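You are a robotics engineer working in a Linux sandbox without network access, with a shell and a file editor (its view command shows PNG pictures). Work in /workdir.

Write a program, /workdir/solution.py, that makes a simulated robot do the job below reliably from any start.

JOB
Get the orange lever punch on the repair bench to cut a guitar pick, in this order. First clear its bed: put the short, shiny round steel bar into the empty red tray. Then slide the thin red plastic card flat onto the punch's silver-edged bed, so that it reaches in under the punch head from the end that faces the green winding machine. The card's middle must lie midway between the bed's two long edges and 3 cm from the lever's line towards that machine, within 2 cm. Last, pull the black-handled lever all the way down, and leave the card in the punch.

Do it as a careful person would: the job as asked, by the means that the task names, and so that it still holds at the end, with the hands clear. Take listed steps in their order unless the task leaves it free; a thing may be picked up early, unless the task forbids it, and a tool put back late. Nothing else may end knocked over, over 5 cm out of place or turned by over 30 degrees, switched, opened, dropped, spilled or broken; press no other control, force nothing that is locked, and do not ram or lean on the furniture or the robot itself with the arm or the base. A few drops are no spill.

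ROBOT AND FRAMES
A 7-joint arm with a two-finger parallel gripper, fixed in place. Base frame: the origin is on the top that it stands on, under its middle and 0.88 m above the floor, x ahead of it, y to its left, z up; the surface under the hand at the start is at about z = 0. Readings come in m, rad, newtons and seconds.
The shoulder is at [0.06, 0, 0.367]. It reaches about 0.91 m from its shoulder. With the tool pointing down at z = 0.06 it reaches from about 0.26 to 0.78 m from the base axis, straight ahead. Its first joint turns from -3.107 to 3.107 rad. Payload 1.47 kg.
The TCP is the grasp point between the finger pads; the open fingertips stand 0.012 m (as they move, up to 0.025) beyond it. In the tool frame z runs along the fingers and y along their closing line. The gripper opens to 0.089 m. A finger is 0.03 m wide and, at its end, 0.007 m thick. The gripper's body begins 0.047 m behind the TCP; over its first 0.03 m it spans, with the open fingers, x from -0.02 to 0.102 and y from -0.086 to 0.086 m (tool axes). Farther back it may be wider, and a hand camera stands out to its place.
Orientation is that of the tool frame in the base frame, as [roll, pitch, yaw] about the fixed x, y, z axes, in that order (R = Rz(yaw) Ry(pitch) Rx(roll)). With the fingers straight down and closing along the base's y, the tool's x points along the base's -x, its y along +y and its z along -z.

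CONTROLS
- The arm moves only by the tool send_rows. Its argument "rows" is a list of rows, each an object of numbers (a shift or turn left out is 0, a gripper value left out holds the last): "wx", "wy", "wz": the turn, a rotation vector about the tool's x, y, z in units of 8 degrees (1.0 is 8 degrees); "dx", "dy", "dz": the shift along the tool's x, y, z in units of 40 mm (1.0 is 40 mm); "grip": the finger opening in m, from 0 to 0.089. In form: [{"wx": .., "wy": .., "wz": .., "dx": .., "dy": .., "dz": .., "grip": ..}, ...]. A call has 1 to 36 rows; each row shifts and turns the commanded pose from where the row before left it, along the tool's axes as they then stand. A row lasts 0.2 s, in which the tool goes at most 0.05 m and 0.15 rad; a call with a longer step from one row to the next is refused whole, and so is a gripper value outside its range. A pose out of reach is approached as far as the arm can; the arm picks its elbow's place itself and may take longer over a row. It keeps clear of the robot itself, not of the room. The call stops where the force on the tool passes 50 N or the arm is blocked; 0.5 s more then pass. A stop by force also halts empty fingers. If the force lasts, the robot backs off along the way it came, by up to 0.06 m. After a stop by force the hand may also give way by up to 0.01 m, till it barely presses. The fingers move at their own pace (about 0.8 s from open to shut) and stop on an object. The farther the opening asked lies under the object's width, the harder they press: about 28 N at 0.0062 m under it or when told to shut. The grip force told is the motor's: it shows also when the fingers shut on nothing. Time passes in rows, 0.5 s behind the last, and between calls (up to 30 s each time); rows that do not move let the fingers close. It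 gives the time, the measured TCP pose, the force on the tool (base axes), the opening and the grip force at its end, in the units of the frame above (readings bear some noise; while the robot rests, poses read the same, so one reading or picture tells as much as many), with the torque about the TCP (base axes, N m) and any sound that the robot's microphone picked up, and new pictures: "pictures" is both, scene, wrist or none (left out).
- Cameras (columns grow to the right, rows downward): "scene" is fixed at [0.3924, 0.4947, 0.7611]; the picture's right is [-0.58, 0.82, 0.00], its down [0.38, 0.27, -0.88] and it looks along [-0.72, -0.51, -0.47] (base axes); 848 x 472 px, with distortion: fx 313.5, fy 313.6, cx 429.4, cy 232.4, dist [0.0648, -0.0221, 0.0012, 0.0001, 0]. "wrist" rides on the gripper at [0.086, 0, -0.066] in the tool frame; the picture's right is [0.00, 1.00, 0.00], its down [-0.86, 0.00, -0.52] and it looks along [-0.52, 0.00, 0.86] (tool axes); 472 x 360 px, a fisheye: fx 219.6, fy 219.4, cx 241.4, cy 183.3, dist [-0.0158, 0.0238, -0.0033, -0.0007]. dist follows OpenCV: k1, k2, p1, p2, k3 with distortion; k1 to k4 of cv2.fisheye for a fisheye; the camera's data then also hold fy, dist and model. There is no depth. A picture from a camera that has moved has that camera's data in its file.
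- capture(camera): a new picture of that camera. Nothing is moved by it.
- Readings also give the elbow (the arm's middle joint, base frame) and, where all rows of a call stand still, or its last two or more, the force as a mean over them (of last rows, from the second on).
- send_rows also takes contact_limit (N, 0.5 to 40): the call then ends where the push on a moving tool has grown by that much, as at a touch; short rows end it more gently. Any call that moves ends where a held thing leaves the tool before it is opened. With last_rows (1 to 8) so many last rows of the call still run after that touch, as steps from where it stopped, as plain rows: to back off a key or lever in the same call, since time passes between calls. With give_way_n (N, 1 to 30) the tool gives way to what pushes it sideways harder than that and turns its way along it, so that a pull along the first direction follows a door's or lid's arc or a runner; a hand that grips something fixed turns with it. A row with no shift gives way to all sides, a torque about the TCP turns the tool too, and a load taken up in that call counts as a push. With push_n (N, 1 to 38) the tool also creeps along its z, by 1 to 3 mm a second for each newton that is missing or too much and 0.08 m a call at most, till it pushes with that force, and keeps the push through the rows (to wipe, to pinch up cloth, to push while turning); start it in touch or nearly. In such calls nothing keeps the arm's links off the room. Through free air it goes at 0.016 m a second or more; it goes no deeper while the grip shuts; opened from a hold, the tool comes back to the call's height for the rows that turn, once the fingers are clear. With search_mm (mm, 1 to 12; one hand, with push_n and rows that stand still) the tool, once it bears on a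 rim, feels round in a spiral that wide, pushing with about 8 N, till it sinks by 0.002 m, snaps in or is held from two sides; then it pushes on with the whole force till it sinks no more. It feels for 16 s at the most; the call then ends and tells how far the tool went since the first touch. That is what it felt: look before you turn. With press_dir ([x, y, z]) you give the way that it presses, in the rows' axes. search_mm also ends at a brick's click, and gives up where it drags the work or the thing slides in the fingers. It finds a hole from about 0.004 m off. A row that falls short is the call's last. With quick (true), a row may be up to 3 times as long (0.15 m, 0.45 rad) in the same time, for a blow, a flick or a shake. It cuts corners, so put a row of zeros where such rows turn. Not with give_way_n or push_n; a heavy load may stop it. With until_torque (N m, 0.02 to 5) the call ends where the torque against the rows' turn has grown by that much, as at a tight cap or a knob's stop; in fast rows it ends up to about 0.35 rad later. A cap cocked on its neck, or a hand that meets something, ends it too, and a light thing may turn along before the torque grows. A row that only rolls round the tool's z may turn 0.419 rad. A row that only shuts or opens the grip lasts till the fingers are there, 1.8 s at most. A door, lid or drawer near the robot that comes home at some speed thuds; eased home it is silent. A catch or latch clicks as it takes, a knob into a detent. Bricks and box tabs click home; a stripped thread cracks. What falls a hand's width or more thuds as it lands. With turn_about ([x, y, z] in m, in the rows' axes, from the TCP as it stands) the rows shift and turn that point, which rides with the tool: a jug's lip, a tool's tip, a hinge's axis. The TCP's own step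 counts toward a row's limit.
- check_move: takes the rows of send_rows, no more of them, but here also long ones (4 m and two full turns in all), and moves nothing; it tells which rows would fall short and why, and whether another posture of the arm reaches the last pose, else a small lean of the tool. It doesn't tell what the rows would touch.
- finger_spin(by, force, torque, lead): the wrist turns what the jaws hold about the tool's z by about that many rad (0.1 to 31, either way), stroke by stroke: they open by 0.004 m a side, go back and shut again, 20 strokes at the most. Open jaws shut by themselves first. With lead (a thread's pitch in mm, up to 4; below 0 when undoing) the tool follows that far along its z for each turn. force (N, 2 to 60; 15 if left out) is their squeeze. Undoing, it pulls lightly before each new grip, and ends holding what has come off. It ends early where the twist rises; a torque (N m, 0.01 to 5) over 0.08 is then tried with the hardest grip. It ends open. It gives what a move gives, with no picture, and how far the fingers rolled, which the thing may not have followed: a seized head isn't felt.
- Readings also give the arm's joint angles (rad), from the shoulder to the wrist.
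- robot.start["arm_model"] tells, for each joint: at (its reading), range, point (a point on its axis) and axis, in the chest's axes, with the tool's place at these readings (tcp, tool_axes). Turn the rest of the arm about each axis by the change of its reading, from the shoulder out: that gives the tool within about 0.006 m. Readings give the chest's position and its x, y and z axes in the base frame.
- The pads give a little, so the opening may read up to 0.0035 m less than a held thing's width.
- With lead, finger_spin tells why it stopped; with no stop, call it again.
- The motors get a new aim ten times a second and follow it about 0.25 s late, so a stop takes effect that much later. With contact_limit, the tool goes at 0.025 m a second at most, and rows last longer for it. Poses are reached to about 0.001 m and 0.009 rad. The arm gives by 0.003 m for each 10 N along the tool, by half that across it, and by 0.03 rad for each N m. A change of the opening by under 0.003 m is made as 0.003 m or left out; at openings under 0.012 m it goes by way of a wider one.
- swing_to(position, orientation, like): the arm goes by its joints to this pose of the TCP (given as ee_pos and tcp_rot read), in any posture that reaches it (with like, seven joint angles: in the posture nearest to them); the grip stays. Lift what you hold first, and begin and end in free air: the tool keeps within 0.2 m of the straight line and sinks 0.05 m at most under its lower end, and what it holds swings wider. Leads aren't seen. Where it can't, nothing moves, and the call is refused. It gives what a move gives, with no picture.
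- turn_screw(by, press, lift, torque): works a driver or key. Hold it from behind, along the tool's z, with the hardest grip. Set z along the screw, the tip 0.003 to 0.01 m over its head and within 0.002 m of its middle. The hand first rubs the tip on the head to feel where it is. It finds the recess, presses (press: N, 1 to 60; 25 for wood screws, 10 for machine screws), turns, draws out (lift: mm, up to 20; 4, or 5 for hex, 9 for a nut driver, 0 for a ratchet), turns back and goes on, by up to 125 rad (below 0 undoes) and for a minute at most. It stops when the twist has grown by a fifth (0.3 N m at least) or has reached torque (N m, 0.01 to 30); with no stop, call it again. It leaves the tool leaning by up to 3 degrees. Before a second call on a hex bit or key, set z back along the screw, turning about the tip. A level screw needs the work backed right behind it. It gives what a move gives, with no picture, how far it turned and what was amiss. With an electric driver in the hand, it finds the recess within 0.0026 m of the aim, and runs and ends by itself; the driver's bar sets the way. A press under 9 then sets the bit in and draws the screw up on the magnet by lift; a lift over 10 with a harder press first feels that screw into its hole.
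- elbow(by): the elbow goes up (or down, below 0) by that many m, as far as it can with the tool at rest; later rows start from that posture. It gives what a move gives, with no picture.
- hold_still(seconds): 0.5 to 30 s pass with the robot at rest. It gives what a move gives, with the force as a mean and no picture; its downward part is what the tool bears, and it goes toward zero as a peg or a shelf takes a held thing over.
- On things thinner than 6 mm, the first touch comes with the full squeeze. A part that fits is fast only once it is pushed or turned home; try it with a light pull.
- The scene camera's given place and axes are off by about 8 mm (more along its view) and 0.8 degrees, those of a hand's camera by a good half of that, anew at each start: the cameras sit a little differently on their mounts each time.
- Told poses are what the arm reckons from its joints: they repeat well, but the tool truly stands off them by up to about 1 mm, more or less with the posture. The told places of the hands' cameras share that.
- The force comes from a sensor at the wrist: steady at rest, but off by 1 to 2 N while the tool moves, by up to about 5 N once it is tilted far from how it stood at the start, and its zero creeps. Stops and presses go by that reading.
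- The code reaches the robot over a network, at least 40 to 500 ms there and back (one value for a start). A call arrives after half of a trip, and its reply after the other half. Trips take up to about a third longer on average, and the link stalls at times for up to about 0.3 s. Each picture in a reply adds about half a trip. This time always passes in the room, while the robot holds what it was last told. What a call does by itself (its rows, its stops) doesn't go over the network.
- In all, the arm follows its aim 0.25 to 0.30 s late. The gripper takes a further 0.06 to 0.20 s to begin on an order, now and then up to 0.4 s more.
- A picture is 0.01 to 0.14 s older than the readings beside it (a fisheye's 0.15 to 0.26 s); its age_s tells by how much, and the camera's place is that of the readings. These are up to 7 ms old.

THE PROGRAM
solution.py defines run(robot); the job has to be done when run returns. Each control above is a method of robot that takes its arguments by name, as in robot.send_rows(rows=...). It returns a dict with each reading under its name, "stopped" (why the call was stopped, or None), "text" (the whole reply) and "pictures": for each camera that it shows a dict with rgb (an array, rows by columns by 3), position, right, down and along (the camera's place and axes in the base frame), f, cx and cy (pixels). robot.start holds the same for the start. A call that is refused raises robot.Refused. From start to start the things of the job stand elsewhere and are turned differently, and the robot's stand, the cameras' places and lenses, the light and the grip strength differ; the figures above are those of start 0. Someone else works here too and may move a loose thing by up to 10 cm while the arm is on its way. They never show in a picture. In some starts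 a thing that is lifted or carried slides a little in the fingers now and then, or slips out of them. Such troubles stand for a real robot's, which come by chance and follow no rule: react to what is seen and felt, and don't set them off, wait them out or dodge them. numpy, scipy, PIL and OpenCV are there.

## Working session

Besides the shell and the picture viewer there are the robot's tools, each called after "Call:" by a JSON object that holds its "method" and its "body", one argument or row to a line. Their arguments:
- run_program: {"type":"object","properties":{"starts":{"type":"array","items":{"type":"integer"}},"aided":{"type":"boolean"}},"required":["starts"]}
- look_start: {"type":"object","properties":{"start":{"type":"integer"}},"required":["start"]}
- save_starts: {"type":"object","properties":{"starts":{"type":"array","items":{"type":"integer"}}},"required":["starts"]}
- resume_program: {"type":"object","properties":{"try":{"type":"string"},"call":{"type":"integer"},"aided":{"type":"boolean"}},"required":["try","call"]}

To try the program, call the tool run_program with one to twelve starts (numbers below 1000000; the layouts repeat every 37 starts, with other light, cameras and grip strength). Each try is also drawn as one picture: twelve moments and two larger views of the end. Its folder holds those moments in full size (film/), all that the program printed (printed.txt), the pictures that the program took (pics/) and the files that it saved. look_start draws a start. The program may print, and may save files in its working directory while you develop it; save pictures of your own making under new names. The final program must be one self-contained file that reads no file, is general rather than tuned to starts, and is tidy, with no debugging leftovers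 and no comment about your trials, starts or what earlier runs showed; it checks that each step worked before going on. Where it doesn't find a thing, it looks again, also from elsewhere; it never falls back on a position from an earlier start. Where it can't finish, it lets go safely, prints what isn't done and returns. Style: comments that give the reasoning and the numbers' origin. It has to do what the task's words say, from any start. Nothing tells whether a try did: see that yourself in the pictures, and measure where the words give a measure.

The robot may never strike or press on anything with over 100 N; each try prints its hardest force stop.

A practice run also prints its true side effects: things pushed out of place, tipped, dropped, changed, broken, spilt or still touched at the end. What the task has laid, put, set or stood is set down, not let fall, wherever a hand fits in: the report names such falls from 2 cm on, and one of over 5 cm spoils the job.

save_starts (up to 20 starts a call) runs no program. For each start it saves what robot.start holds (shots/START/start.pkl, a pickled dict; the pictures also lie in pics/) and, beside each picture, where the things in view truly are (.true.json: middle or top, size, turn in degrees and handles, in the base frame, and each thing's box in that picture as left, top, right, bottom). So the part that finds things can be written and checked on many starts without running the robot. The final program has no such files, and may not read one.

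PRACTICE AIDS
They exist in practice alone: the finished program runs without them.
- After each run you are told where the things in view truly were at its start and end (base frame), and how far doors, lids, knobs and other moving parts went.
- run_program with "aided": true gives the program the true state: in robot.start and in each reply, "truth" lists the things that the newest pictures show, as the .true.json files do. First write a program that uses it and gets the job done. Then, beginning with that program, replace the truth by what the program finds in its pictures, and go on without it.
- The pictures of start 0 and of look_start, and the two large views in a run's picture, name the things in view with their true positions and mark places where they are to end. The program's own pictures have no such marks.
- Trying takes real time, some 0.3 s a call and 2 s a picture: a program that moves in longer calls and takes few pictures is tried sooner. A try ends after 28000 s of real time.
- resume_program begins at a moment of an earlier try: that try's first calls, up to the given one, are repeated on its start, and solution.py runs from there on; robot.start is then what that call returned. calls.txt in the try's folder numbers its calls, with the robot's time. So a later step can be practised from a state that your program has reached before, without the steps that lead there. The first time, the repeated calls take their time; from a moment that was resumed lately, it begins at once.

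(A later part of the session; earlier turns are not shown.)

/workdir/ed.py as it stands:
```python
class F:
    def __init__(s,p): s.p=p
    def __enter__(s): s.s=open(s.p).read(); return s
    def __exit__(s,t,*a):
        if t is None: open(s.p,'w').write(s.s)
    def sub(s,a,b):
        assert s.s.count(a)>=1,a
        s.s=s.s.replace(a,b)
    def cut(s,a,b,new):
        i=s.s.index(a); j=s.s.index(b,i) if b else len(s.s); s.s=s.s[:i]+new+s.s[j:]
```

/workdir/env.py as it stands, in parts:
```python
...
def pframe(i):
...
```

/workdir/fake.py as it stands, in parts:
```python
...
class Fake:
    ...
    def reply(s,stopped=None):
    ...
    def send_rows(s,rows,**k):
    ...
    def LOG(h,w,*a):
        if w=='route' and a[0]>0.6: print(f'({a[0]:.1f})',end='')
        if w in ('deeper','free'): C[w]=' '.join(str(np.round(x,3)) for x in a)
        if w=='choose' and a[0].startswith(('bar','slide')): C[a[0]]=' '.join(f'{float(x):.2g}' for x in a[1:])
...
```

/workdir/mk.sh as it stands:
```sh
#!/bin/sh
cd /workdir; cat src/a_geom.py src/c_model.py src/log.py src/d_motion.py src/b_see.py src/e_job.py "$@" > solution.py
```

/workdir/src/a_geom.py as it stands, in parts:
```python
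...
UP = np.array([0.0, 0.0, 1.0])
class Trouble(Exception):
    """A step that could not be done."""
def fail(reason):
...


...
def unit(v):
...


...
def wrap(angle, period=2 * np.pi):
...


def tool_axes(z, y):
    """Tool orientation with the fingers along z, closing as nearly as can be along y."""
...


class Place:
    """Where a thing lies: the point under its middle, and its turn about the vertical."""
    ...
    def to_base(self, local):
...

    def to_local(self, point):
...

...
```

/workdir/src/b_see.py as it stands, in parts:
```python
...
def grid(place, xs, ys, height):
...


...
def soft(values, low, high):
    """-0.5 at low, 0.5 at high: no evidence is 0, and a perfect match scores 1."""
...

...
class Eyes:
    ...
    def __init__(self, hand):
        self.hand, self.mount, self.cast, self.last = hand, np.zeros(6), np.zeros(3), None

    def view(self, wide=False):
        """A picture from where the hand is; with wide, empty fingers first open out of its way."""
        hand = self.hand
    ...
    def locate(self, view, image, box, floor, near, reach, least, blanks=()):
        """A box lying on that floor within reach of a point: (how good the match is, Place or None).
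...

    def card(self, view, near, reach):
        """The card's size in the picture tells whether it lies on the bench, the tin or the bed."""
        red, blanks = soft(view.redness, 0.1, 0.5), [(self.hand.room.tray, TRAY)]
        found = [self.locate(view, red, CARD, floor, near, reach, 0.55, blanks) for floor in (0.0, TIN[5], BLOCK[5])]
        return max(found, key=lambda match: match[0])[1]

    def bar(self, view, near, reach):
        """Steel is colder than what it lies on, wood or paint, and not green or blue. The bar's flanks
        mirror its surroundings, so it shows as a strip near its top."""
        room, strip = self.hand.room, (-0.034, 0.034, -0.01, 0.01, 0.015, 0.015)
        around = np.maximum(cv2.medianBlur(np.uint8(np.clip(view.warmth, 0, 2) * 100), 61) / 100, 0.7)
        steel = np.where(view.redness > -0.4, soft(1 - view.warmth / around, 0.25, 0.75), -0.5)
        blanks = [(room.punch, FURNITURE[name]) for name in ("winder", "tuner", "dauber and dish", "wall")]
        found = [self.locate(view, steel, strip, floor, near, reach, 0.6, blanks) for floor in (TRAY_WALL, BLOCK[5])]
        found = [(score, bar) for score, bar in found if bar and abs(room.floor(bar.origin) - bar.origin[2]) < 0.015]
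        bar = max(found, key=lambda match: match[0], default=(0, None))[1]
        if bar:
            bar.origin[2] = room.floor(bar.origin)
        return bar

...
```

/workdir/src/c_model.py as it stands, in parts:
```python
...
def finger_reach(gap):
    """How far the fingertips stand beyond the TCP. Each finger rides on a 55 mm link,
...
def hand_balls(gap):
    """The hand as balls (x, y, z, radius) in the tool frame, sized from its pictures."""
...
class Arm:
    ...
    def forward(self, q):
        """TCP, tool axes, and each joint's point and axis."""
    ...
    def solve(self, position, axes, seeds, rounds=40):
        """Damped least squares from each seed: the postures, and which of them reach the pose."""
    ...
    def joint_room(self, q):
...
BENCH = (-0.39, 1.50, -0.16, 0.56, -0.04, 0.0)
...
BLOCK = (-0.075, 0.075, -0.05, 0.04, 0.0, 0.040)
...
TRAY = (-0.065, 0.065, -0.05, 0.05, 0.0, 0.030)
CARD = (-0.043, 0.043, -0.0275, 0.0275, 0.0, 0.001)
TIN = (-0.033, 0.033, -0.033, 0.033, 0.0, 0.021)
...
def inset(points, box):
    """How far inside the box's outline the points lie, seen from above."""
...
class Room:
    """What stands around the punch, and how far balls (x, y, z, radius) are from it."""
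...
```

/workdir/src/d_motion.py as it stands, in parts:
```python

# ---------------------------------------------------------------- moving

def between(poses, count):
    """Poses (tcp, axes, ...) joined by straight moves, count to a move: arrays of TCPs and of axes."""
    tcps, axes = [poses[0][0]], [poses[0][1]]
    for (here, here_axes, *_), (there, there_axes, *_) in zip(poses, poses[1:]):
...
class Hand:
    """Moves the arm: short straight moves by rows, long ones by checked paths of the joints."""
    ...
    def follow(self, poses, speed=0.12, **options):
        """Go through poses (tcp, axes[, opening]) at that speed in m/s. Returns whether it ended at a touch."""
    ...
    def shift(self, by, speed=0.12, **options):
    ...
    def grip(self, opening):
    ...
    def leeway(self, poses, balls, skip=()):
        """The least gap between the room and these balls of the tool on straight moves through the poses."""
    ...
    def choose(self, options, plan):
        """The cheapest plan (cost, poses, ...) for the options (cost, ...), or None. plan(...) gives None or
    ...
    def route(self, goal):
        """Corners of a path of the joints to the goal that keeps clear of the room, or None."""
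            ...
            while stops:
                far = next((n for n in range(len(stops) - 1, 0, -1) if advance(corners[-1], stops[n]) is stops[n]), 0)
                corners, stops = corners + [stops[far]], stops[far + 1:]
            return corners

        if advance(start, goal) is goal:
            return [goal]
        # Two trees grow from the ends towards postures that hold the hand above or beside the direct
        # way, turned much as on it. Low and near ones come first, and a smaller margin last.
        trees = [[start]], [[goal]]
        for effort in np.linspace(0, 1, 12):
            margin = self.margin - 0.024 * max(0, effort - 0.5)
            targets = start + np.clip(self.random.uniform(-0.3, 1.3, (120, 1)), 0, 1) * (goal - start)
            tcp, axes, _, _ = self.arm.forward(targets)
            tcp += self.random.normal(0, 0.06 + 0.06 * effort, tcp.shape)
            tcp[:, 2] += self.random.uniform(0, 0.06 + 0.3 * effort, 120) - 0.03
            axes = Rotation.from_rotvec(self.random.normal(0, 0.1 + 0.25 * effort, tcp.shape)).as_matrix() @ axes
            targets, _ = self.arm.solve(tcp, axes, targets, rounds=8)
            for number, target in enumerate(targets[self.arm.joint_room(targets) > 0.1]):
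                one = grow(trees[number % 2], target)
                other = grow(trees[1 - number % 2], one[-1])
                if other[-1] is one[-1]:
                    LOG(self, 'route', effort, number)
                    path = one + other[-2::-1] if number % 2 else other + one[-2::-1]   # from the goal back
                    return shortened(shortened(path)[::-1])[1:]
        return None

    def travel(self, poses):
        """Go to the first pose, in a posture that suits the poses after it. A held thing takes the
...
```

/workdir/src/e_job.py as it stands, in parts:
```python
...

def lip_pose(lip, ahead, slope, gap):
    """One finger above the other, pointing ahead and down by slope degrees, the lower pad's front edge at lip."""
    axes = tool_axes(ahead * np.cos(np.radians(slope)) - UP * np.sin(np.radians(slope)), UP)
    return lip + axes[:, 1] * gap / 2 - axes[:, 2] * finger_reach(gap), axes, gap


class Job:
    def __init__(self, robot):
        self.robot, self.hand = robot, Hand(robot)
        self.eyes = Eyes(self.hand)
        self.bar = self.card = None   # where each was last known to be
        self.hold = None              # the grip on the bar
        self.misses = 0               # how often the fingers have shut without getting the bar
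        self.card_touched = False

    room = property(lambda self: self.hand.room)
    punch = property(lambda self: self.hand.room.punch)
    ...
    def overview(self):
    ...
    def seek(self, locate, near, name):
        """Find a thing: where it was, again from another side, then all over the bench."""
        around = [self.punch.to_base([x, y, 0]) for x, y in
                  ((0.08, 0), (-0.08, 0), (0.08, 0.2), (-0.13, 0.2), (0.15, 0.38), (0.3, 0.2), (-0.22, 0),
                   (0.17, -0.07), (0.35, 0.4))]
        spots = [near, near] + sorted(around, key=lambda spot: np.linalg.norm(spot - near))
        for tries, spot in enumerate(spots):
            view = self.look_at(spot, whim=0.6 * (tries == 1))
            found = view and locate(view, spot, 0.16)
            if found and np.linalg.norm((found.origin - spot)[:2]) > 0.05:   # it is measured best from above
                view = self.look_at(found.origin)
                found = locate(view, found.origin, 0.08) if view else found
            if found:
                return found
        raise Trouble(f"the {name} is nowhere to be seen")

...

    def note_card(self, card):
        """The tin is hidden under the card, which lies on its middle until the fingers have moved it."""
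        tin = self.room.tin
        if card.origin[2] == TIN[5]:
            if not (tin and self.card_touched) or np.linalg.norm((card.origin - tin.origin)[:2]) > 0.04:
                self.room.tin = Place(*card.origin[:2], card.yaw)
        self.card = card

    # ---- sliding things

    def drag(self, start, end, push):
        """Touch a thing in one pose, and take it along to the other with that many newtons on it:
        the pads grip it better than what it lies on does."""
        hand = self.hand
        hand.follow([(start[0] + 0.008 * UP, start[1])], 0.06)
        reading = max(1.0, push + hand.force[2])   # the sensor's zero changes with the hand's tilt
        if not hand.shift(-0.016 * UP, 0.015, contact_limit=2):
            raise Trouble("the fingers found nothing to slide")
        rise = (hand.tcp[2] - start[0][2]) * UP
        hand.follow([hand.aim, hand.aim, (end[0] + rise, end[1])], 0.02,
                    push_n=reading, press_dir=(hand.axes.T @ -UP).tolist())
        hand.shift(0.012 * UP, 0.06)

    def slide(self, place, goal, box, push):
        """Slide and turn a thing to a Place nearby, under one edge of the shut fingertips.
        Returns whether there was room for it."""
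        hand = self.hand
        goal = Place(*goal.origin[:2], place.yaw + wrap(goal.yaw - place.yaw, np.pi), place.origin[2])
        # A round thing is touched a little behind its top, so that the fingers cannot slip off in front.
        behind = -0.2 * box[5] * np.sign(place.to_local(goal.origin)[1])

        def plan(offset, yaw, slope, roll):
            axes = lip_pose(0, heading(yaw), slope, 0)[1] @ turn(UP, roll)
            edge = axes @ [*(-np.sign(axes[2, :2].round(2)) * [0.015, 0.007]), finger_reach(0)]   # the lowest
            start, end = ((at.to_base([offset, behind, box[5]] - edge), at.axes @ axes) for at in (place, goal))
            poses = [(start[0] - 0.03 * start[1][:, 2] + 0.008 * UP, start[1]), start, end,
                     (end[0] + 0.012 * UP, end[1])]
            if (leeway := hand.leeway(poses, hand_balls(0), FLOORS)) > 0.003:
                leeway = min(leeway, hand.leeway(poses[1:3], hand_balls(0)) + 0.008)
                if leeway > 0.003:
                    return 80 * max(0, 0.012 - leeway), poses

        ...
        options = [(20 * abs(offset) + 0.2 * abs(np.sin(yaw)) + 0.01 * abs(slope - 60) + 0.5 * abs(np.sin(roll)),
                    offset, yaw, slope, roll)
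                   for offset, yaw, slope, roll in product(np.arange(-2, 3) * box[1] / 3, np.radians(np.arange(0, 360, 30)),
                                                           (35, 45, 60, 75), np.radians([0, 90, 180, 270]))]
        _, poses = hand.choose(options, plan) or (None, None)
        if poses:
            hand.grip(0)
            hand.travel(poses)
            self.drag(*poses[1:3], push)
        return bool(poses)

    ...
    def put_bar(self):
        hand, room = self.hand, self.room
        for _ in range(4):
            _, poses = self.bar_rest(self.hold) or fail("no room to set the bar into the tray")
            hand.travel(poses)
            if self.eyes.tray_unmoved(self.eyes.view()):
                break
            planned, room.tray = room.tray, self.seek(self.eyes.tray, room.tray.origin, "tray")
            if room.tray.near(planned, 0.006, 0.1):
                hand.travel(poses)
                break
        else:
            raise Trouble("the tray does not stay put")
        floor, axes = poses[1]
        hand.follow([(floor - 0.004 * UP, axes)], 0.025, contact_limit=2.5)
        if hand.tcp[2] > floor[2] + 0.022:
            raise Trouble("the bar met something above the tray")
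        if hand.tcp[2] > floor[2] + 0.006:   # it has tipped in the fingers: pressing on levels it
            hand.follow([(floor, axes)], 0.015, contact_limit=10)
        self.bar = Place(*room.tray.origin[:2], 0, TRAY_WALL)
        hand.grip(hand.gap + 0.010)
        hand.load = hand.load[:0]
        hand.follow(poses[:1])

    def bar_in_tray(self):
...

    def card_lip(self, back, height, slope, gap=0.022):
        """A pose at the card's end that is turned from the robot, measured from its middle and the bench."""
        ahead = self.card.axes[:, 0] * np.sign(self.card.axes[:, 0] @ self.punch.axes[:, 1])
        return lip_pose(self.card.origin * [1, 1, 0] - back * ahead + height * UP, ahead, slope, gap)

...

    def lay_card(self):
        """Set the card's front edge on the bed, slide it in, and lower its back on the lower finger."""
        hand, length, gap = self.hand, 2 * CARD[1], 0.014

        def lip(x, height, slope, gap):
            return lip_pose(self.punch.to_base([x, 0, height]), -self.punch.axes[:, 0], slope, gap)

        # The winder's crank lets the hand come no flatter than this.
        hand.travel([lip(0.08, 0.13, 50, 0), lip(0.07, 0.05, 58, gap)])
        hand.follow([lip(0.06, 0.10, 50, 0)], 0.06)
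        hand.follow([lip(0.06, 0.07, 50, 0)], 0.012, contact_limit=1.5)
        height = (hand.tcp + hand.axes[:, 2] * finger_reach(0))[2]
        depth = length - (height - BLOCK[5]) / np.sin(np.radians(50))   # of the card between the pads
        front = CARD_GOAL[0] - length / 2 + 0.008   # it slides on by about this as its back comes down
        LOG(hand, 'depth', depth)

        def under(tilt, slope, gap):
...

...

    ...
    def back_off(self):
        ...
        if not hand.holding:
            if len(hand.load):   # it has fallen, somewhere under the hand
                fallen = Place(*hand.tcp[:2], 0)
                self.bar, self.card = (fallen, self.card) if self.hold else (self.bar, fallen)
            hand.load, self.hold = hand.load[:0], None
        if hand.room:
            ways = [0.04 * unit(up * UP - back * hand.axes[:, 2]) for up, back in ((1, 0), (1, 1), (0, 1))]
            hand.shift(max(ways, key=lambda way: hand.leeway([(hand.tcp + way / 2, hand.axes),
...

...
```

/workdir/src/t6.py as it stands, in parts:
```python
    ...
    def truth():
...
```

```bash
cd /workdir && cat > /tmp/e6.py <<'EOF'
from ed import F
with F('src/e_job.py') as f:
    f.cut('def lip_pose','class Job','''def lip_pose(lip, ahead, slope, gap, side=1):
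    """One finger above the other, pointing ahead and down by slope degrees, the lower pad's front
    edge at lip. The camera is on the left, or with side -1 on the right."""
    axes = tool_axes(ahead * np.cos(np.radians(slope)) - UP * np.sin(np.radians(slope)), side * UP)
    return lip + side * axes[:, 1] * gap / 2 - axes[:, 2] * finger_reach(gap), axes, gap


''')
    f.sub('''        self.card_touched = False

''','''        self.brink = None             # where at the bench's end a fallen card is to be brought

''')
    f.sub('''(0.17, -0.07), (0.35, 0.4))]''','''(0.17, -0.07), (-0.3, 0.15), (0.35, 0.4))]''')
    f.cut('    def note_card','    # ---- sliding','''    def note_card(self, card):
        """The tin is hidden under the card, which lies on its middle until the fingers have moved it."""
        if card.origin[2] == TIN[5] and not self.eyes.card_touched:
            self.room.tin = Place(*card.origin[:2], card.yaw)
        self.card = card

''')
    f.sub('''        hand.follow([(start[0] + 0.008 * UP, start[1])], 0.06)
        reading = max(1.0, push + hand.force[2])   # the sensor's zero changes with the hand's tilt
        if not hand.shift(-0.016 * UP, 0.015, contact_limit=2):
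            raise Trouble("the fingers found nothing to slide")
''','''        hand.follow([(start[0] + above * UP, start[1])], 0.06)
        reading = max(1.0, push + hand.force[2])   # the sensor's zero changes with the hand's tilt
        if not hand.shift(-(above + 0.008) * UP, 0.015, contact_limit=2):
            raise Trouble("the fingers found nothing to slide")
''')
    f.sub('def drag(self, start, end, push):','def drag(self, start, end, push, above=0.008):')
    f.sub('''        the pads grip it better than what it lies on does."""''','''        the fingers grip it better than what it lies on does. They feel for it from that far above."""''')
    f.sub('def slide(self, place, goal, box, push):','def slide(self, place, goal, box, push, above=0.008):')
    f.sub('''            poses = [(start[0] - 0.03 * start[1][:, 2] + 0.008 * UP, start[1]), start, end,
                     (end[0] + 0.012 * UP, end[1])]
''','''            poses = [(start[0] - 0.03 * start[1][:, 2] + above * UP, start[1]), (start[0] + above * UP, start[1]),
                     start, end, (end[0] + 0.012 * UP, end[1])]
''')
    f.sub('hand.leeway(poses[1:3], hand_balls(0)) + 0.008','hand.leeway(poses[2:4], hand_balls(0)) + 0.008')
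    f.sub('self.drag(*poses[1:3], push)','self.drag(*poses[2:4], push, above)')
    f.sub('''        hand.load = hand.load[:0]
        hand.follow(poses[:1])
''','''        hand.load, self.hold = hand.load[:0], None
        hand.follow(poses[:1])
''')
    f.cut('    def card_lip','    def lay_card','''    def card_lip(self, back, height, slope, gap=0.022, card=None):
        """A pose at the end of the card that is to overhang, measured from its middle. At the tin the hand
        points away from the wall; at the bench's end it points inwards, the camera away from the arm's stand."""
        card = card or self.card
        inwards, side = (self.punch.axes[:, 1], 1) if card.origin[2] == TIN[5] else (self.punch.axes[:, 0], -1)
        ahead = card.axes[:, 0] * np.sign(card.axes[:, 0] @ inwards)
        return lip_pose(card.origin - back * ahead + height * UP, ahead, slope, gap, side)

    def card_at_an_edge(self):
        """Whether the card lies where, and as, the hand can take it."""
        if self.card.origin[2] == TIN[5]:
            return abs(self.card.axes[:, 0] @ self.punch.axes[:, 0]) < 0.4
        along, across, _ = self.brink.to_local(self.card.origin) if self.brink else (1, 1, 1)
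        return along < 0.015 and abs(across) < 0.02 and self.card.near(self.brink, 0.06, 0.17)

    def find_brink(self):
        """The place for the card just inside the bench's end at which the arm has most room to take it."""
        hand = self.hand

        def plan(y, yaw):
            card = Place(*self.punch.to_base([BENCH[0] + 0.045, y, 0])[:2], self.punch.yaw + yaw)
            poses = [self.card_lip(*numbers, card=card) for numbers in
                     ((-0.016, 0.012, 42), (0.03, 0.059, 42), (0.09, -0.011, 33), (0.053, 0.009, 19))]
            return 30 * max(0, 0.04 - hand.leeway(poses, hand_balls(0.022), ("bench", "turntable"))), poses, card

        options = [(abs(yaw), y, yaw) for y, yaw in product(np.arange(0, 0.31, 0.02), (0, -0.25, 0.25))]
        return (hand.choose(options, plan) or fail("no edge to take the card at"))[2]

    def sweep_card(self):
        """A flat card cannot be pinched off the bench: slide it one stretch towards the bench's end."""
        card, brink = self.card, self.brink
        goal = brink.origin
        if np.linalg.norm(goal - card.origin) < 0.06 and not card.near(brink, 0.06, 0.17):
            goal = brink.to_base([0.09, -0.05, 0])   # it turns only while it slides, so it needs a run
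        # Of the ways with one corner, the one that is shortest and passes least near to anything.
        corners = grid(self.punch, np.arange(-0.34, 0.3, 0.02), np.arange(-0.1, 0.3, 0.02), 0).reshape(-1, 3)
        corners = np.vstack([goal, corners[np.linalg.norm(corners - card.origin, axis=1) > 0.03]])
        ways = np.concatenate([np.linspace(card.origin * [1, 1, 0], corners, 15), np.linspace(corners, goal, 15)])
        gaps = self.room.gaps(np.dstack([ways + 0.005 * UP, np.zeros(ways.shape[:2])])[..., None, :])
        near = sum(np.clip(0.055 - gap, 0, 0.1) for name, gap in gaps.items() if name not in ("bench", "odds and ends"))
        steps = np.linalg.norm(np.diff(ways, axis=0), axis=2)
        way = corners[np.argmin((steps * (1 + (100 * near[1:]) ** 2)).sum(0))] - card.origin
        for most in (0.14, 0.07, 0.035):
            share, turning = min(1, most / np.linalg.norm(way)), wrap(brink.yaw - card.yaw, np.pi)
            end = Place(*(card.origin + share * way)[:2], card.yaw + np.clip(turning, -6 * most, 6 * most))
            LOG(self.hand, 'sweep', self.punch.to_local(end.origin), np.degrees(end.yaw - self.punch.yaw))
            if self.slide(card, end, CARD, 3, above=0.025):   # it may lean on something
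                self.card = end
                return
        raise Trouble("the card is hemmed in")

    def face_card(self):
        """Bring the hand over the card's end and measure the card from there. Returns whether it is as expected."""
        hand, planned = self.hand, self.card
        hand.grip(0.022)
        hand.travel([self.card_lip(0.03, 0.059, 42), self.card_lip(0.06, -0.011, 33)])
        seen = self.eyes.card(self.eyes.view(), planned.origin, 0.15)
        self.note_card(seen or self.seek(self.eyes.card, planned.origin, "card"))
        return seen and seen.near(planned, 0.015, 0.2)

    def overhang_card(self):
        """Slide the card out over an edge, its tin's or the bench's, till its middle is 11 mm inside it:
        it still rests safely then, and overhangs by 32 mm."""
        for _ in range(20):
            if not self.card_at_an_edge():
                self.brink = self.brink or self.find_brink()
                self.note_card(self.seek(self.eyes.card, self.card.origin, "card"))
                if self.card.origin[2] == BLOCK[5]:
                    raise Trouble("the card has fallen onto the bed")
                if not self.card_at_an_edge():
                    self.sweep_card()
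            elif self.face_card():
                # The lower finger's outer edge lies 5 mm under its lip; it presses inside the edge.
                card, (tcp, axes, _) = self.card, self.card_lip(-0.016, 0.006, 42)
                ahead = unit(axes[:, 2] * [1, 1, 0])
                if card.origin[2] == TIN[5]:
                    miss = self.room.tin.to_base([0, 0, TIN[5]]) - (TIN[1] - 0.011) * ahead - card.origin
                else:
                    miss = (BENCH[0] + 0.011 - self.punch.to_local(card.origin)[0]) * ahead
                if abs(miss @ ahead) < 0.005:
                    return
                self.eyes.card_touched = True
                self.drag((tcp, axes), (tcp + miss, axes), 3)
                self.card = Place(*(card.origin + miss)[:2], card.yaw, card.origin[2])
        raise Trouble("the card does not slide")

    def pick_card(self):
        """Take the card by its faces."""
        hand, lip = self.hand, self.card_lip
        self.overhang_card()
        # At the tin, the lower finger's knuckle comes to the bench when its lip is 13.5 mm under the card.
        hand.follow([lip(0.06, 0.029, 33), lip(0.055, -0.005, 33)], 0.08)
        if hand.follow([lip(0.055, -0.0115, 33), lip(0.023, -0.0115, 33)], 0.025, contact_limit=6):
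            raise Trouble("the finger met something on its way under the card")
        # The hand rises and levels while it shuts, so that the card is lifted and not pinched down on the edge.
        rise, level = lip(0.021, -0.001, 27)[:2], lip(0.019, 0.009, 19)[:2]
        hand.follow([(*rise, 0), (*level, 0), (*level, 0)], 0.1)
        hand.grip(0)
        if not 0.0005 < hand.gap < 0.004:
            hand.grip(0.022)
            raise Trouble("the fingers missed the card")
        hand.load = np.array([(x, 0, z, 0.012) for x in (-0.018, 0.018) for z in (0.03, 0.055, 0.08)])
        hand.follow([lip(0.02, 0.039, 19, 0), lip(0.02, 0.099, 42, 0)], 0.06)

''')
    f.sub('''                fallen = Place(*hand.tcp[:2], 0)
''','''                fallen = Place(*(hand.tcp + 0.08 * hand.axes[:, 2])[:2], 0)
''')
    f.sub("# it has fallen, somewhere under the hand","# it has fallen, somewhere before the fingers")
with F('src/b_see.py') as f:
    f.sub('''np.zeros(6), np.zeros(3), None

''','''np.zeros(6), np.zeros(3), None
        self.card_touched = False   # till then the tin is wherever the card is

''')
    f.cut('    def card(self','    def bar(self','''    def card(self, view, near, reach):
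        """The card's size in the picture tells whether it lies on the bench, the tin or the bed."""
        room, red = self.hand.room, soft(view.redness, 0.1, 0.5)

        def borne(card):
            if card.origin[2] == TIN[5]:
                return not (self.card_touched and room.tin) or inset(room.tin.to_local(card.origin), TIN) > 0
            return card.origin[2] <= room.floor(card.origin)

        found = [self.locate(view, red, CARD, floor, near, reach, 0.55, [(room.tray, TRAY)])
                 for floor in (0.0, TIN[5], BLOCK[5])]
        card = max((match for match in found if match[1] and borne(match[1])), default=(0, None), key=lambda m: m[0])[1]
        if card and card.origin[2] == 0:
            card.origin[2] = room.floor(card.origin)
        return card

''')
EOF
./py /tmp/e6.py; ./mk.sh; cat > /tmp/f6.py <<'EOF'
exec(open('fake.py').read().split("if __name__")[0])
def LOG(h,w,*a):
    if w=='sweep': print('   ',np.round(a[0][:2],3),round(a[1]),end='')
    if w=='choose' and a[0].startswith(('find','slide')): print(' ',a[0],' '.join(f'{float(x):.2g}' for x in a[1:]))
for arg in sys.argv[1:]:
    i,u,v,yaw=map(float,arg.split(',')); i=int(i); t=time.time(); print('==',arg)
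    r=Fake(i); job=r.job=Job(r); hand=job.hand; o,Rp=pframe(i); P=Place(o[0],o[1],np.arctan2(Rp[1,0],Rp[0,0])); hand.room=Room(P); T=truth(i)
    def at(n,z): return Place(*T[n]['centre'][:2],np.radians(T[n]['yaw']),z)
    e=job.eyes; e.view=lambda wide=False:((hand.grip(0.08) if wide and not hand.holding else None),1)
    e.card=lambda *a:job.card; job.drag=lambda a,b,*p:hand.follow([a,b,(b[0]+0.012*UP,b[1])])
    hand.grip(0.04); job.overview(); hand.margin=0.025
    job.room.tray=at('reject tray',0); job.note_card(at('celluloid blank',0.021)); e.card_touched=True
    p=P.to_base([u,v,0]); job.card=Place(*p[:2],P.yaw+np.radians(yaw),job.room.floor(p))
    try:
        job.overhang_card(); r.width=0.0011; job.pick_card(); n=r.swings; job.lay_card(); print('ok swings',n,r.swings-n,'short',r.short,r.least,f'{time.time()-t:.0f}s')
    except Trouble as tr: print('!!!',tr)
EOF
(timeout 550 ./py /tmp/f6.py 20,-0.233,0,18 0,-0.1,0.14,80 > /tmp/fa.txt 2>&1 & timeout 550 ./py /tmp/f6.py 5,0.12,0.03,0 11,-0.03,0.075,10 > /tmp/fb.txt 2>&1; wait); cat /tmp/fa.txt /tmp/fb.txt
```

```text
== 20,-0.233,0,18
  find_bri 0.76 0.26 0
    [-0.288  0.129] 0  slide.<l 0.81 0 2.6 60 0
    [-0.344  0.257] 0  slide.<l 1.2 0 2.1 45 0
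!!! no clear way for the arm
== 0,-0.1,0.14,80
  find_bri 2.2 0.26 0
    [-0.22  0.16] 32  slide.<l 0.89 0 5.8 75 3.1
    [-0.32  0.24] 0  slide.<l 2.1 0 2.1 75 0
    [-0.345  0.26 ] 0  slide.<l 0.93 0 2.6 35 0
ok swings 30 7 short 0 (0.024, 'record shelf') 53s
== 5,0.12,0.03,0
  find_bri 1.7 0.26 0
    [0.12 0.12] 0  slide.<l 0.86 0 4.7 60 0
    [-0.018  0.142] 0  slide.<l 1.2 -0.014 3.1 45 3.1
    [-0.158  0.156] 0  slide.<l 0.87 0 0 60 3.1
    [-0.2   0.16] 0  slide.<l 0.62 0 2.1 60 0
    [-0.315  0.239] 0  slide.<l 1.2 0 2.6 75 0
    [-0.345  0.26 ] 0  slide.<l 0.89 0 5.8 60 3.1
ok swings 31 6 short 0 (0.021, 'record shelf') 58s
== 11,-0.03,0.075,10
  find_bri 1.2 0.2 0
    [-0.165  0.112] 0  slide.<l 2.1 0 0 60 3.1
    [-0.291  0.173] 0  slide.<l 1.3 0 2.1 60 0
    [-0.345  0.2  ] 0  slide.<l 1.1 0 0 35 3.1
!!! no clear way for the arm
```

```bash
cd /workdir && sed -i "s/    except Trouble as tr: print('!!!',tr)/    except Trouble as tr:\n        import traceback; print('!!!',tr,[f.name for f in traceback.extract_tb(tr.__traceback__)]); fr=tr.__traceback__\n        while fr.tb_next and fr.tb_frame.f_code.co_name!='travel': fr=fr.tb_next\n        g=fr.tb_frame.f_locals.get('goal'); print(hand.joints.round(2),g.round(2))\n        for q in (hand.joints,g): G=hand.gaps(q[None])[:,0]; names=list(job.room.gaps(np.zeros((1,4)))); print([(names[k],round(G[k],3)) for k in np.argsort(G)[:4]])/" /tmp/f6.py; (timeout 550 ./py /tmp/f6.py 20,-0.345,0.255,0 > /tmp/fa.txt 2>&1 & timeout 550 ./py /tmp/f6.py 11,-0.29,0.17,0 > /tmp/fb.txt 2>&1; wait); cat /tmp/fa.txt /tmp/fb.txt;  timeout 300 ./py /tmp/f6.py 20,-0.288,0.129,0
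```

```text
== 20,-0.345,0.255,0
  find_bri 0.76 0.26 0
ok swings 12 8 short 0 (0.038, 'record shelf') 45s
== 11,-0.29,0.17,0
  find_bri 1.2 0.2 0
    [-0.345  0.2  ] 0  slide.<l 1.1 0 0 35 3.1
!!! no clear way for the arm ['<module>', 'lay_card', 'travel', 'fail']
[-2.42  1.14  1.24  2.38 -0.62  1.32 -0.49] [ 1.15  0.82 -0.33  1.47 -0.2   1.43  0.94]
[('odds and ends', np.float64(0.019)), ('record shelf', np.float64(0.04)), ('bench', np.float64(0.049)), ('stand', np.float64(0.065))]
[('punch head', np.float64(0.021)), ('crank', np.float64(0.026)), ('column', np.float64(0.028)), ('bed', np.float64(0.035))]
== 20,-0.288,0.129,0
  find_bri 0.76 0.26 0
    [-0.344  0.257] 0  slide.<l 1.2 0 2.1 45 0
ok swings 17 8 short 0 (0.039, 'record shelf') 47s
```

```bash
cd /workdir && cat > /tmp/f7.py <<'EOF'
exec(open('fake.py').read().split("if __name__")[0])
def LOG(h,w,*a):
    if w=='route': print(f'({a[0]:.1f})',end='')
i=11; r=Fake(i); job=r.job=Job(r); hand=job.hand; o,Rp=pframe(i); P=Place(o[0],o[1],np.arctan2(Rp[1,0],Rp[0,0])); hand.room=Room(P); T=truth(i)
def at(n,z): return Place(*T[n]['centre'][:2],np.radians(T[n]['yaw']),z)
job.room.tray=at('reject tray',0); job.note_card(at('celluloid blank',0.021)); hand.margin=0.025
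hand.load=np.array([(x, 0, z, 0.012) for x in (-0.018, 0.018) for z in (0.03, 0.055, 0.08)])
a=np.array([-2.42,1.14,1.24,2.38,-0.62,1.32,-0.49]); b=np.array([1.15,0.82,-0.33,1.47,-0.2,1.43,0.94])
r.q=a; r.gap=0.001; hand.now=r.reply()
names=list(job.room.gaps(np.zeros((1,4))))
for q in np.linspace(a,b,12):
    t,ax,pts,_=hand.arm.forward(q); G=hand.gaps(q[None])[:,0]; k=np.argmin(G)
    print(P.to_local(t[0]).round(2),(ax[0][:,2]@P.axes).round(2),'wrist',P.to_local(pts[0,5]).round(2),'elbow',P.to_local(pts[0,3]).round(2),names[k],G[k].round(3))
for s in range(3):
    t=time.time(); print(hand.route(b) is not None,f'{time.time()-t:.0f}s')
EOF
./py /tmp/f7.py
```

```text
[-0.42  0.2   0.11] [ 0.74  0.   -0.67] wrist [-0.58  0.27  0.31] elbow [-0.46  0.55  0.47] odds and ends 0.019
[-0.38  0.18  0.09] [ 0.76  0.21 -0.62] wrist [-0.56  0.19  0.27] elbow [-0.5   0.48  0.48] odds and ends -0.008
[-0.36  0.17  0.06] [ 0.7   0.42 -0.58] wrist [-0.53  0.13  0.25] elbow [-0.52  0.39  0.48] odds and ends -0.035
[-0.33  0.16  0.04] [ 0.58  0.6  -0.55] wrist [-0.49  0.07  0.23] elbow [-0.51  0.31  0.48] odds and ends -0.045
[-0.32  0.15  0.02] [ 0.41  0.73 -0.54] wrist [-0.44  0.02  0.21] elbow [-0.47  0.23  0.48] record shelf -0.072
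[-0.31  0.13  0.01] [ 0.21  0.81 -0.55] wrist [-0.37 -0.03  0.2 ] elbow [-0.42  0.17  0.49] record shelf -0.074
[-0.29  0.09  0.01] [-0.01  0.83 -0.56] wrist [-0.3  -0.07  0.21] elbow [-0.34  0.13  0.49] record shelf -0.066
[-0.25  0.05  0.02] [-0.23  0.77 -0.59] wrist [-0.21 -0.1   0.22] elbow [-0.27  0.11  0.5 ] odds and ends -0.056
[-0.2   0.01  0.03] [-0.42  0.65 -0.63] wrist [-0.11 -0.1   0.25] elbow [-0.19  0.12  0.51] odds and ends -0.046
[-0.12 -0.02  0.06] [-0.57  0.47 -0.68] wrist [-0.   -0.09  0.28] elbow [-0.12  0.15  0.51] odds and ends -0.043
[-0.02 -0.03  0.1 ] [-0.65  0.24 -0.72] wrist [ 0.11 -0.04  0.33] elbow [-0.06  0.2   0.52] window sill -0.018
[ 0.09 -0.    0.15] [-0.64 -0.   -0.77] wrist [0.21 0.04 0.38] elbow [-0.02  0.26  0.53] punch head 0.02
False 13s
False 12s
False 11s
```

```bash
cd /workdir && cat > /tmp/e7.py <<'EOF'
from ed import F
with F('src/d_motion.py') as f:
    f.sub('''rounds=8)
''','''rounds=8)
            targets[::3, 1:6] += self.random.uniform(0, effort, (40, 1)) * (DRAWN_IN - targets[::3, 1:6])
''')
    f.sub('''turned much as on it. Low and near ones come first, and a smaller margin last.''','''turned much as on it. Low and near ones come first; a drawn-in arm and a smaller margin last.''')
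    f.sub('''# ---------------------------------------------------------------- moving
''','''# ---------------------------------------------------------------- moving

DRAWN_IN = np.array([-0.4, 0.0, 2.2, 0.0, 1.2])   # joints 2 to 6 with the elbow over the base and the hand high

''')
EOF
./py /tmp/e7.py; ./mk.sh; cat >> /tmp/f7.py <<'EOF'
q=np.r_[0,DRAWN_IN,0]; t,ax,pts,_=hand.arm.forward(q); print(t.round(2),ax[0][:,2].round(2),pts[0,3].round(2))
for c in hand.route(b): print(c.round(2),P.to_local(hand.arm.forward(c)[0][0]).round(2))
EOF
./py /tmp/f7.py | tail -n +13
```

```text
False 14s
False 14s
False 12s
[[ 0.46 -0.    0.42]] [ 0.14  0.   -0.99] [-0.01  0.    0.66]Traceback (most recent call last):
  File "/tmp/f7.py", line 17, in <module>
    for c in hand.route(b): print(c.round(2),P.to_local(hand.arm.forward(c)[0][0]).round(2))
             ~~~~~~~~~~^^^
TypeError: 'NoneType' object is not iterable
```

```bash
cd /workdir && sed -i '/^for q in np.linspace/,$d' /tmp/f7.py && cat >> /tmp/f7.py <<'EOF'
home=np.r_[0,DRAWN_IN,0]
for e,n in ((a,'a'),(b,'b')):
    h=home.copy(); h[[0,6]]=e[[0,6]]
    print(n,[ (names[np.argmin(G)][:6],round(float(G.min()),3)) for G in hand.gaps(np.linspace(e,h,12)).T])
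h1=home.copy(); h1[[0,6]]=a[[0,6]]; h2=home.copy(); h2[[0,6]]=b[[0,6]]
print([ (names[np.argmin(G)][:6],round(float(G.min()),3)) for G in hand.gaps(np.linspace(h1,h2,12)).T])
EOF
./py /tmp/f7.py
```

```text
a [('odds a', 0.019), ('odds a', 0.001), ('odds a', -0.008), ('odds a', 0.008), ('odds a', 0.029), ('stand', 0.054), ('stand', 0.072), ('stand', 0.094), ('stand', 0.124), ('record', 0.165), ('record', 0.158), ('record', 0.15)]
b [('punch ', 0.02), ('punch ', 0.04), ('window', 0.034), ('window', 0.038), ('window', 0.057), ('window', 0.078), ('window', 0.104), ('handle', 0.117), ('handle', 0.127), ('handle', 0.138), ('handle', 0.151), ('handle', 0.164)]
[('record', 0.15), ('record', 0.159), ('record', 0.168), ('record', 0.139), ('record', 0.026), ('record', -0.023), ('record', -0.023), ('record', -0.021), ('window', 0.051), ('wall', 0.094), ('handle', 0.131), ('handle', 0.164)]
```

```bash
cd /workdir && sed -i '/^home=/,$d' /tmp/f7.py && cat >> /tmp/f7.py <<'EOF'
for D in ([-0.9,0,2.2,0,1.6],[-0.9,0,2.5,0,1.4],[-0.4,0,2.6,0,1.0],[-0.6,0,1.6,0,1.8],[-0.6,0,2.3,0,1.7]):
    DRAWN_IN=np.array(D,float); home=np.r_[0,DRAWN_IN,0]; t,ax,pts,_=hand.arm.forward(home)
    h1=home.copy(); h1[[0,6]]=a[[0,6]]; h2=home.copy(); h2[[0,6]]=b[[0,6]]
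    print(D,t[0].round(2),ax[0][:,2].round(2),'room',hand.arm.joint_room(home).round(2),hand.gaps(np.linspace(h1,h2,30)).min().round(3),end=' ')
    for s in range(3): print(hand.route(b) is not None,end=' ')
    print()
print(hand.arm.low,hand.arm.high)
EOF
./py /tmp/f7.py
```

```text
[-0.9, 0, 2.2, 0, 1.6] [ 0.31 -0.    0.54] [ 0.24  0.   -0.97] room 0.96 0.041 (1.0)True False False 
[-0.9, 0, 2.5, 0, 1.4] [ 0.32 -0.    0.42] [ 0.14  0.   -0.99] room 0.66 -0.024 False False False 
[-0.4, 0, 2.6, 0, 1.0] [ 0.38 -0.    0.27] [-0.06  0.   -1.  ] room 0.56 -0.043 False False False 
[-0.6, 0, 1.6, 0, 1.8] [ 0.34 -0.    0.68] [ 0.33  0.   -0.94] room 1.31 0.136 False (0.9)True (0.8)True 
[-0.6, 0, 2.3, 0, 1.7] [ 0.3  -0.    0.41] [-0.26  0.   -0.97] room 0.86 -0.023 False False False 
[-3.05433 -2.02458 -3.05433 -0.05236 -3.05433 -1.65806 -3.05433] [3.05433 2.05949 3.05433 3.15905 3.05433 3.10669 3.05433]
```

```bash
cd /workdir && cat > /tmp/e8.py <<'EOF'
from ed import F
with F('src/d_motion.py') as f:
    f.sub('''            targets, _ = self.arm.solve(tcp, axes, targets, rounds=8)
            targets[::3, 1:6] += self.random.uniform(0, effort, (40, 1)) * (DRAWN_IN - targets[::3, 1:6])
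''','''            targets, _ = self.arm.solve(tcp, axes, targets, rounds=8)
            drawn = np.clip(self.random.uniform(0, 3 * effort - 0.8, (40, 1)), 0, 1)
            targets[::3, 1:6] += drawn * (DRAWN_IN - targets[::3, 1:6])
''')
    f.sub('[-0.4, 0.0, 2.2, 0.0, 1.2]','[-0.6, 0.0, 1.6, 0.0, 1.8]')
    f.sub('self.random.uniform(0, 3 * effort - 0.8, (40, 1))','self.random.random((40, 1)) * (3 * effort - 0.8)')
with F('src/e_job.py') as f:
    f.sub("lip(0.02, 0.099, 42, 0)]","lip(0.02, 0.12 - self.card.origin[2], 42, 0)]")
EOF
./py /tmp/e8.py; ./mk.sh; sed -i '/^for D in/,$d' /tmp/f7.py && cat >> /tmp/f7.py <<'EOF'
t,ax,_,_=hand.arm.forward(a); r.q=hand.arm.solve(t[0]+0.021*UP,ax[0],a)[0][0]; hand.now=r.reply()
for s in range(8):
    t=time.time(); R=hand.route(b); print(R and [P.to_local(hand.arm.forward(c)[0][0]).round(2).tolist() for c in R],f'{time.time()-t:.0f}s')
EOF
./py /tmp/f7.py
```

```text
(0.6)[[-0.49, 0.27, 0.12], [-0.6, 0.27, 0.53], [-0.25, -0.01, 0.52], [-0.19, -0.01, 0.44], [0.1, 0.1, 0.32], [0.09, -0.0, 0.15]] 10s
(0.5)[[-0.52, 0.28, 0.15], [-0.58, 0.26, 0.54], [-0.03, 0.01, 0.58], [0.1, 0.07, 0.24], [0.09, -0.0, 0.15]] 8s
(0.6)[[-0.45, 0.22, 0.12], [-0.62, 0.33, 0.53], [-0.09, 0.01, 0.57], [0.1, 0.1, 0.23], [0.09, -0.0, 0.15]] 9s
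(0.6)[[-0.49, 0.28, 0.14], [-0.61, 0.32, 0.5], [-0.25, 0.01, 0.57], [0.11, 0.13, 0.33], [0.09, -0.0, 0.15]] 9s
(0.6)[[-0.51, 0.28, 0.14], [-0.62, 0.3, 0.45], [-0.3, 0.05, 0.66], [0.1, 0.11, 0.32], [0.09, -0.0, 0.15]] 8s
(0.6)[[-0.52, 0.3, 0.14], [-0.57, 0.26, 0.61], [0.04, 0.03, 0.58], [0.16, 0.05, 0.25], [0.09, -0.0, 0.15]] 8s
(0.5)[[-0.49, 0.28, 0.15], [-0.59, 0.3, 0.54], [-0.2, -0.03, 0.55], [0.14, 0.18, 0.44], [0.09, -0.0, 0.15]] 8s
(0.7)[[-0.61, 0.32, 0.21], [-0.64, 0.32, 0.34], [-0.52, 0.18, 0.6], [0.13, 0.14, 0.43], [0.09, -0.0, 0.15]] 9s
```

```bash
cd /workdir && cat > src/t9.py <<'EOF'

_run = run
def run(robot):
    rng = np.random.default_rng(int(robot.start["pictures"]["wrist"]["rgb"].sum()))
    left = {"card": rng.uniform(0.0, 0.33), "bar": rng.uniform(0.0, 0.25)}
    swing, box = robot.swing_to, {}
    init = Hand.__init__
    def init2(self, r): init(self, r); box["hand"] = self
    Hand.__init__ = init2
    def swing2(position, orientation, like):
        hand = box["hand"]
        what = "card" if hand.gap < 0.004 else "bar"
        if not hand.holding or left[what] is None:
            return swing(position=position, orientation=orientation, like=like)
        d = np.linalg.norm(position - hand.tcp)
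        if d < left[what]:
            left[what] -= d
            return swing(position=position, orientation=orientation, like=like)
        q = hand.joints + (np.array(like) - hand.joints) * max(0.05, left[what] / d); left[what] = None
        t, a, _, _ = hand.arm.forward(q)
        swing(position=t[0].tolist(), orientation=Rotation.from_matrix(a[0]).as_euler("xyz").tolist(), like=q.tolist())
        robot.send_rows(rows=[{"grip": 0.03 if what == "card" else 0.085}]); robot.hold_still(seconds=0.5)
        r = robot.send_rows(rows=[{"grip": 0.0}]); r["stopped"] = f"TEST drop {what} at {np.round(hand.room.punch.to_local(t[0]), 2)}"
        return r
    robot.swing_to = swing2
    _run(robot)
EOF
./mk.sh src/t9.py
```

```text
(no output)
```

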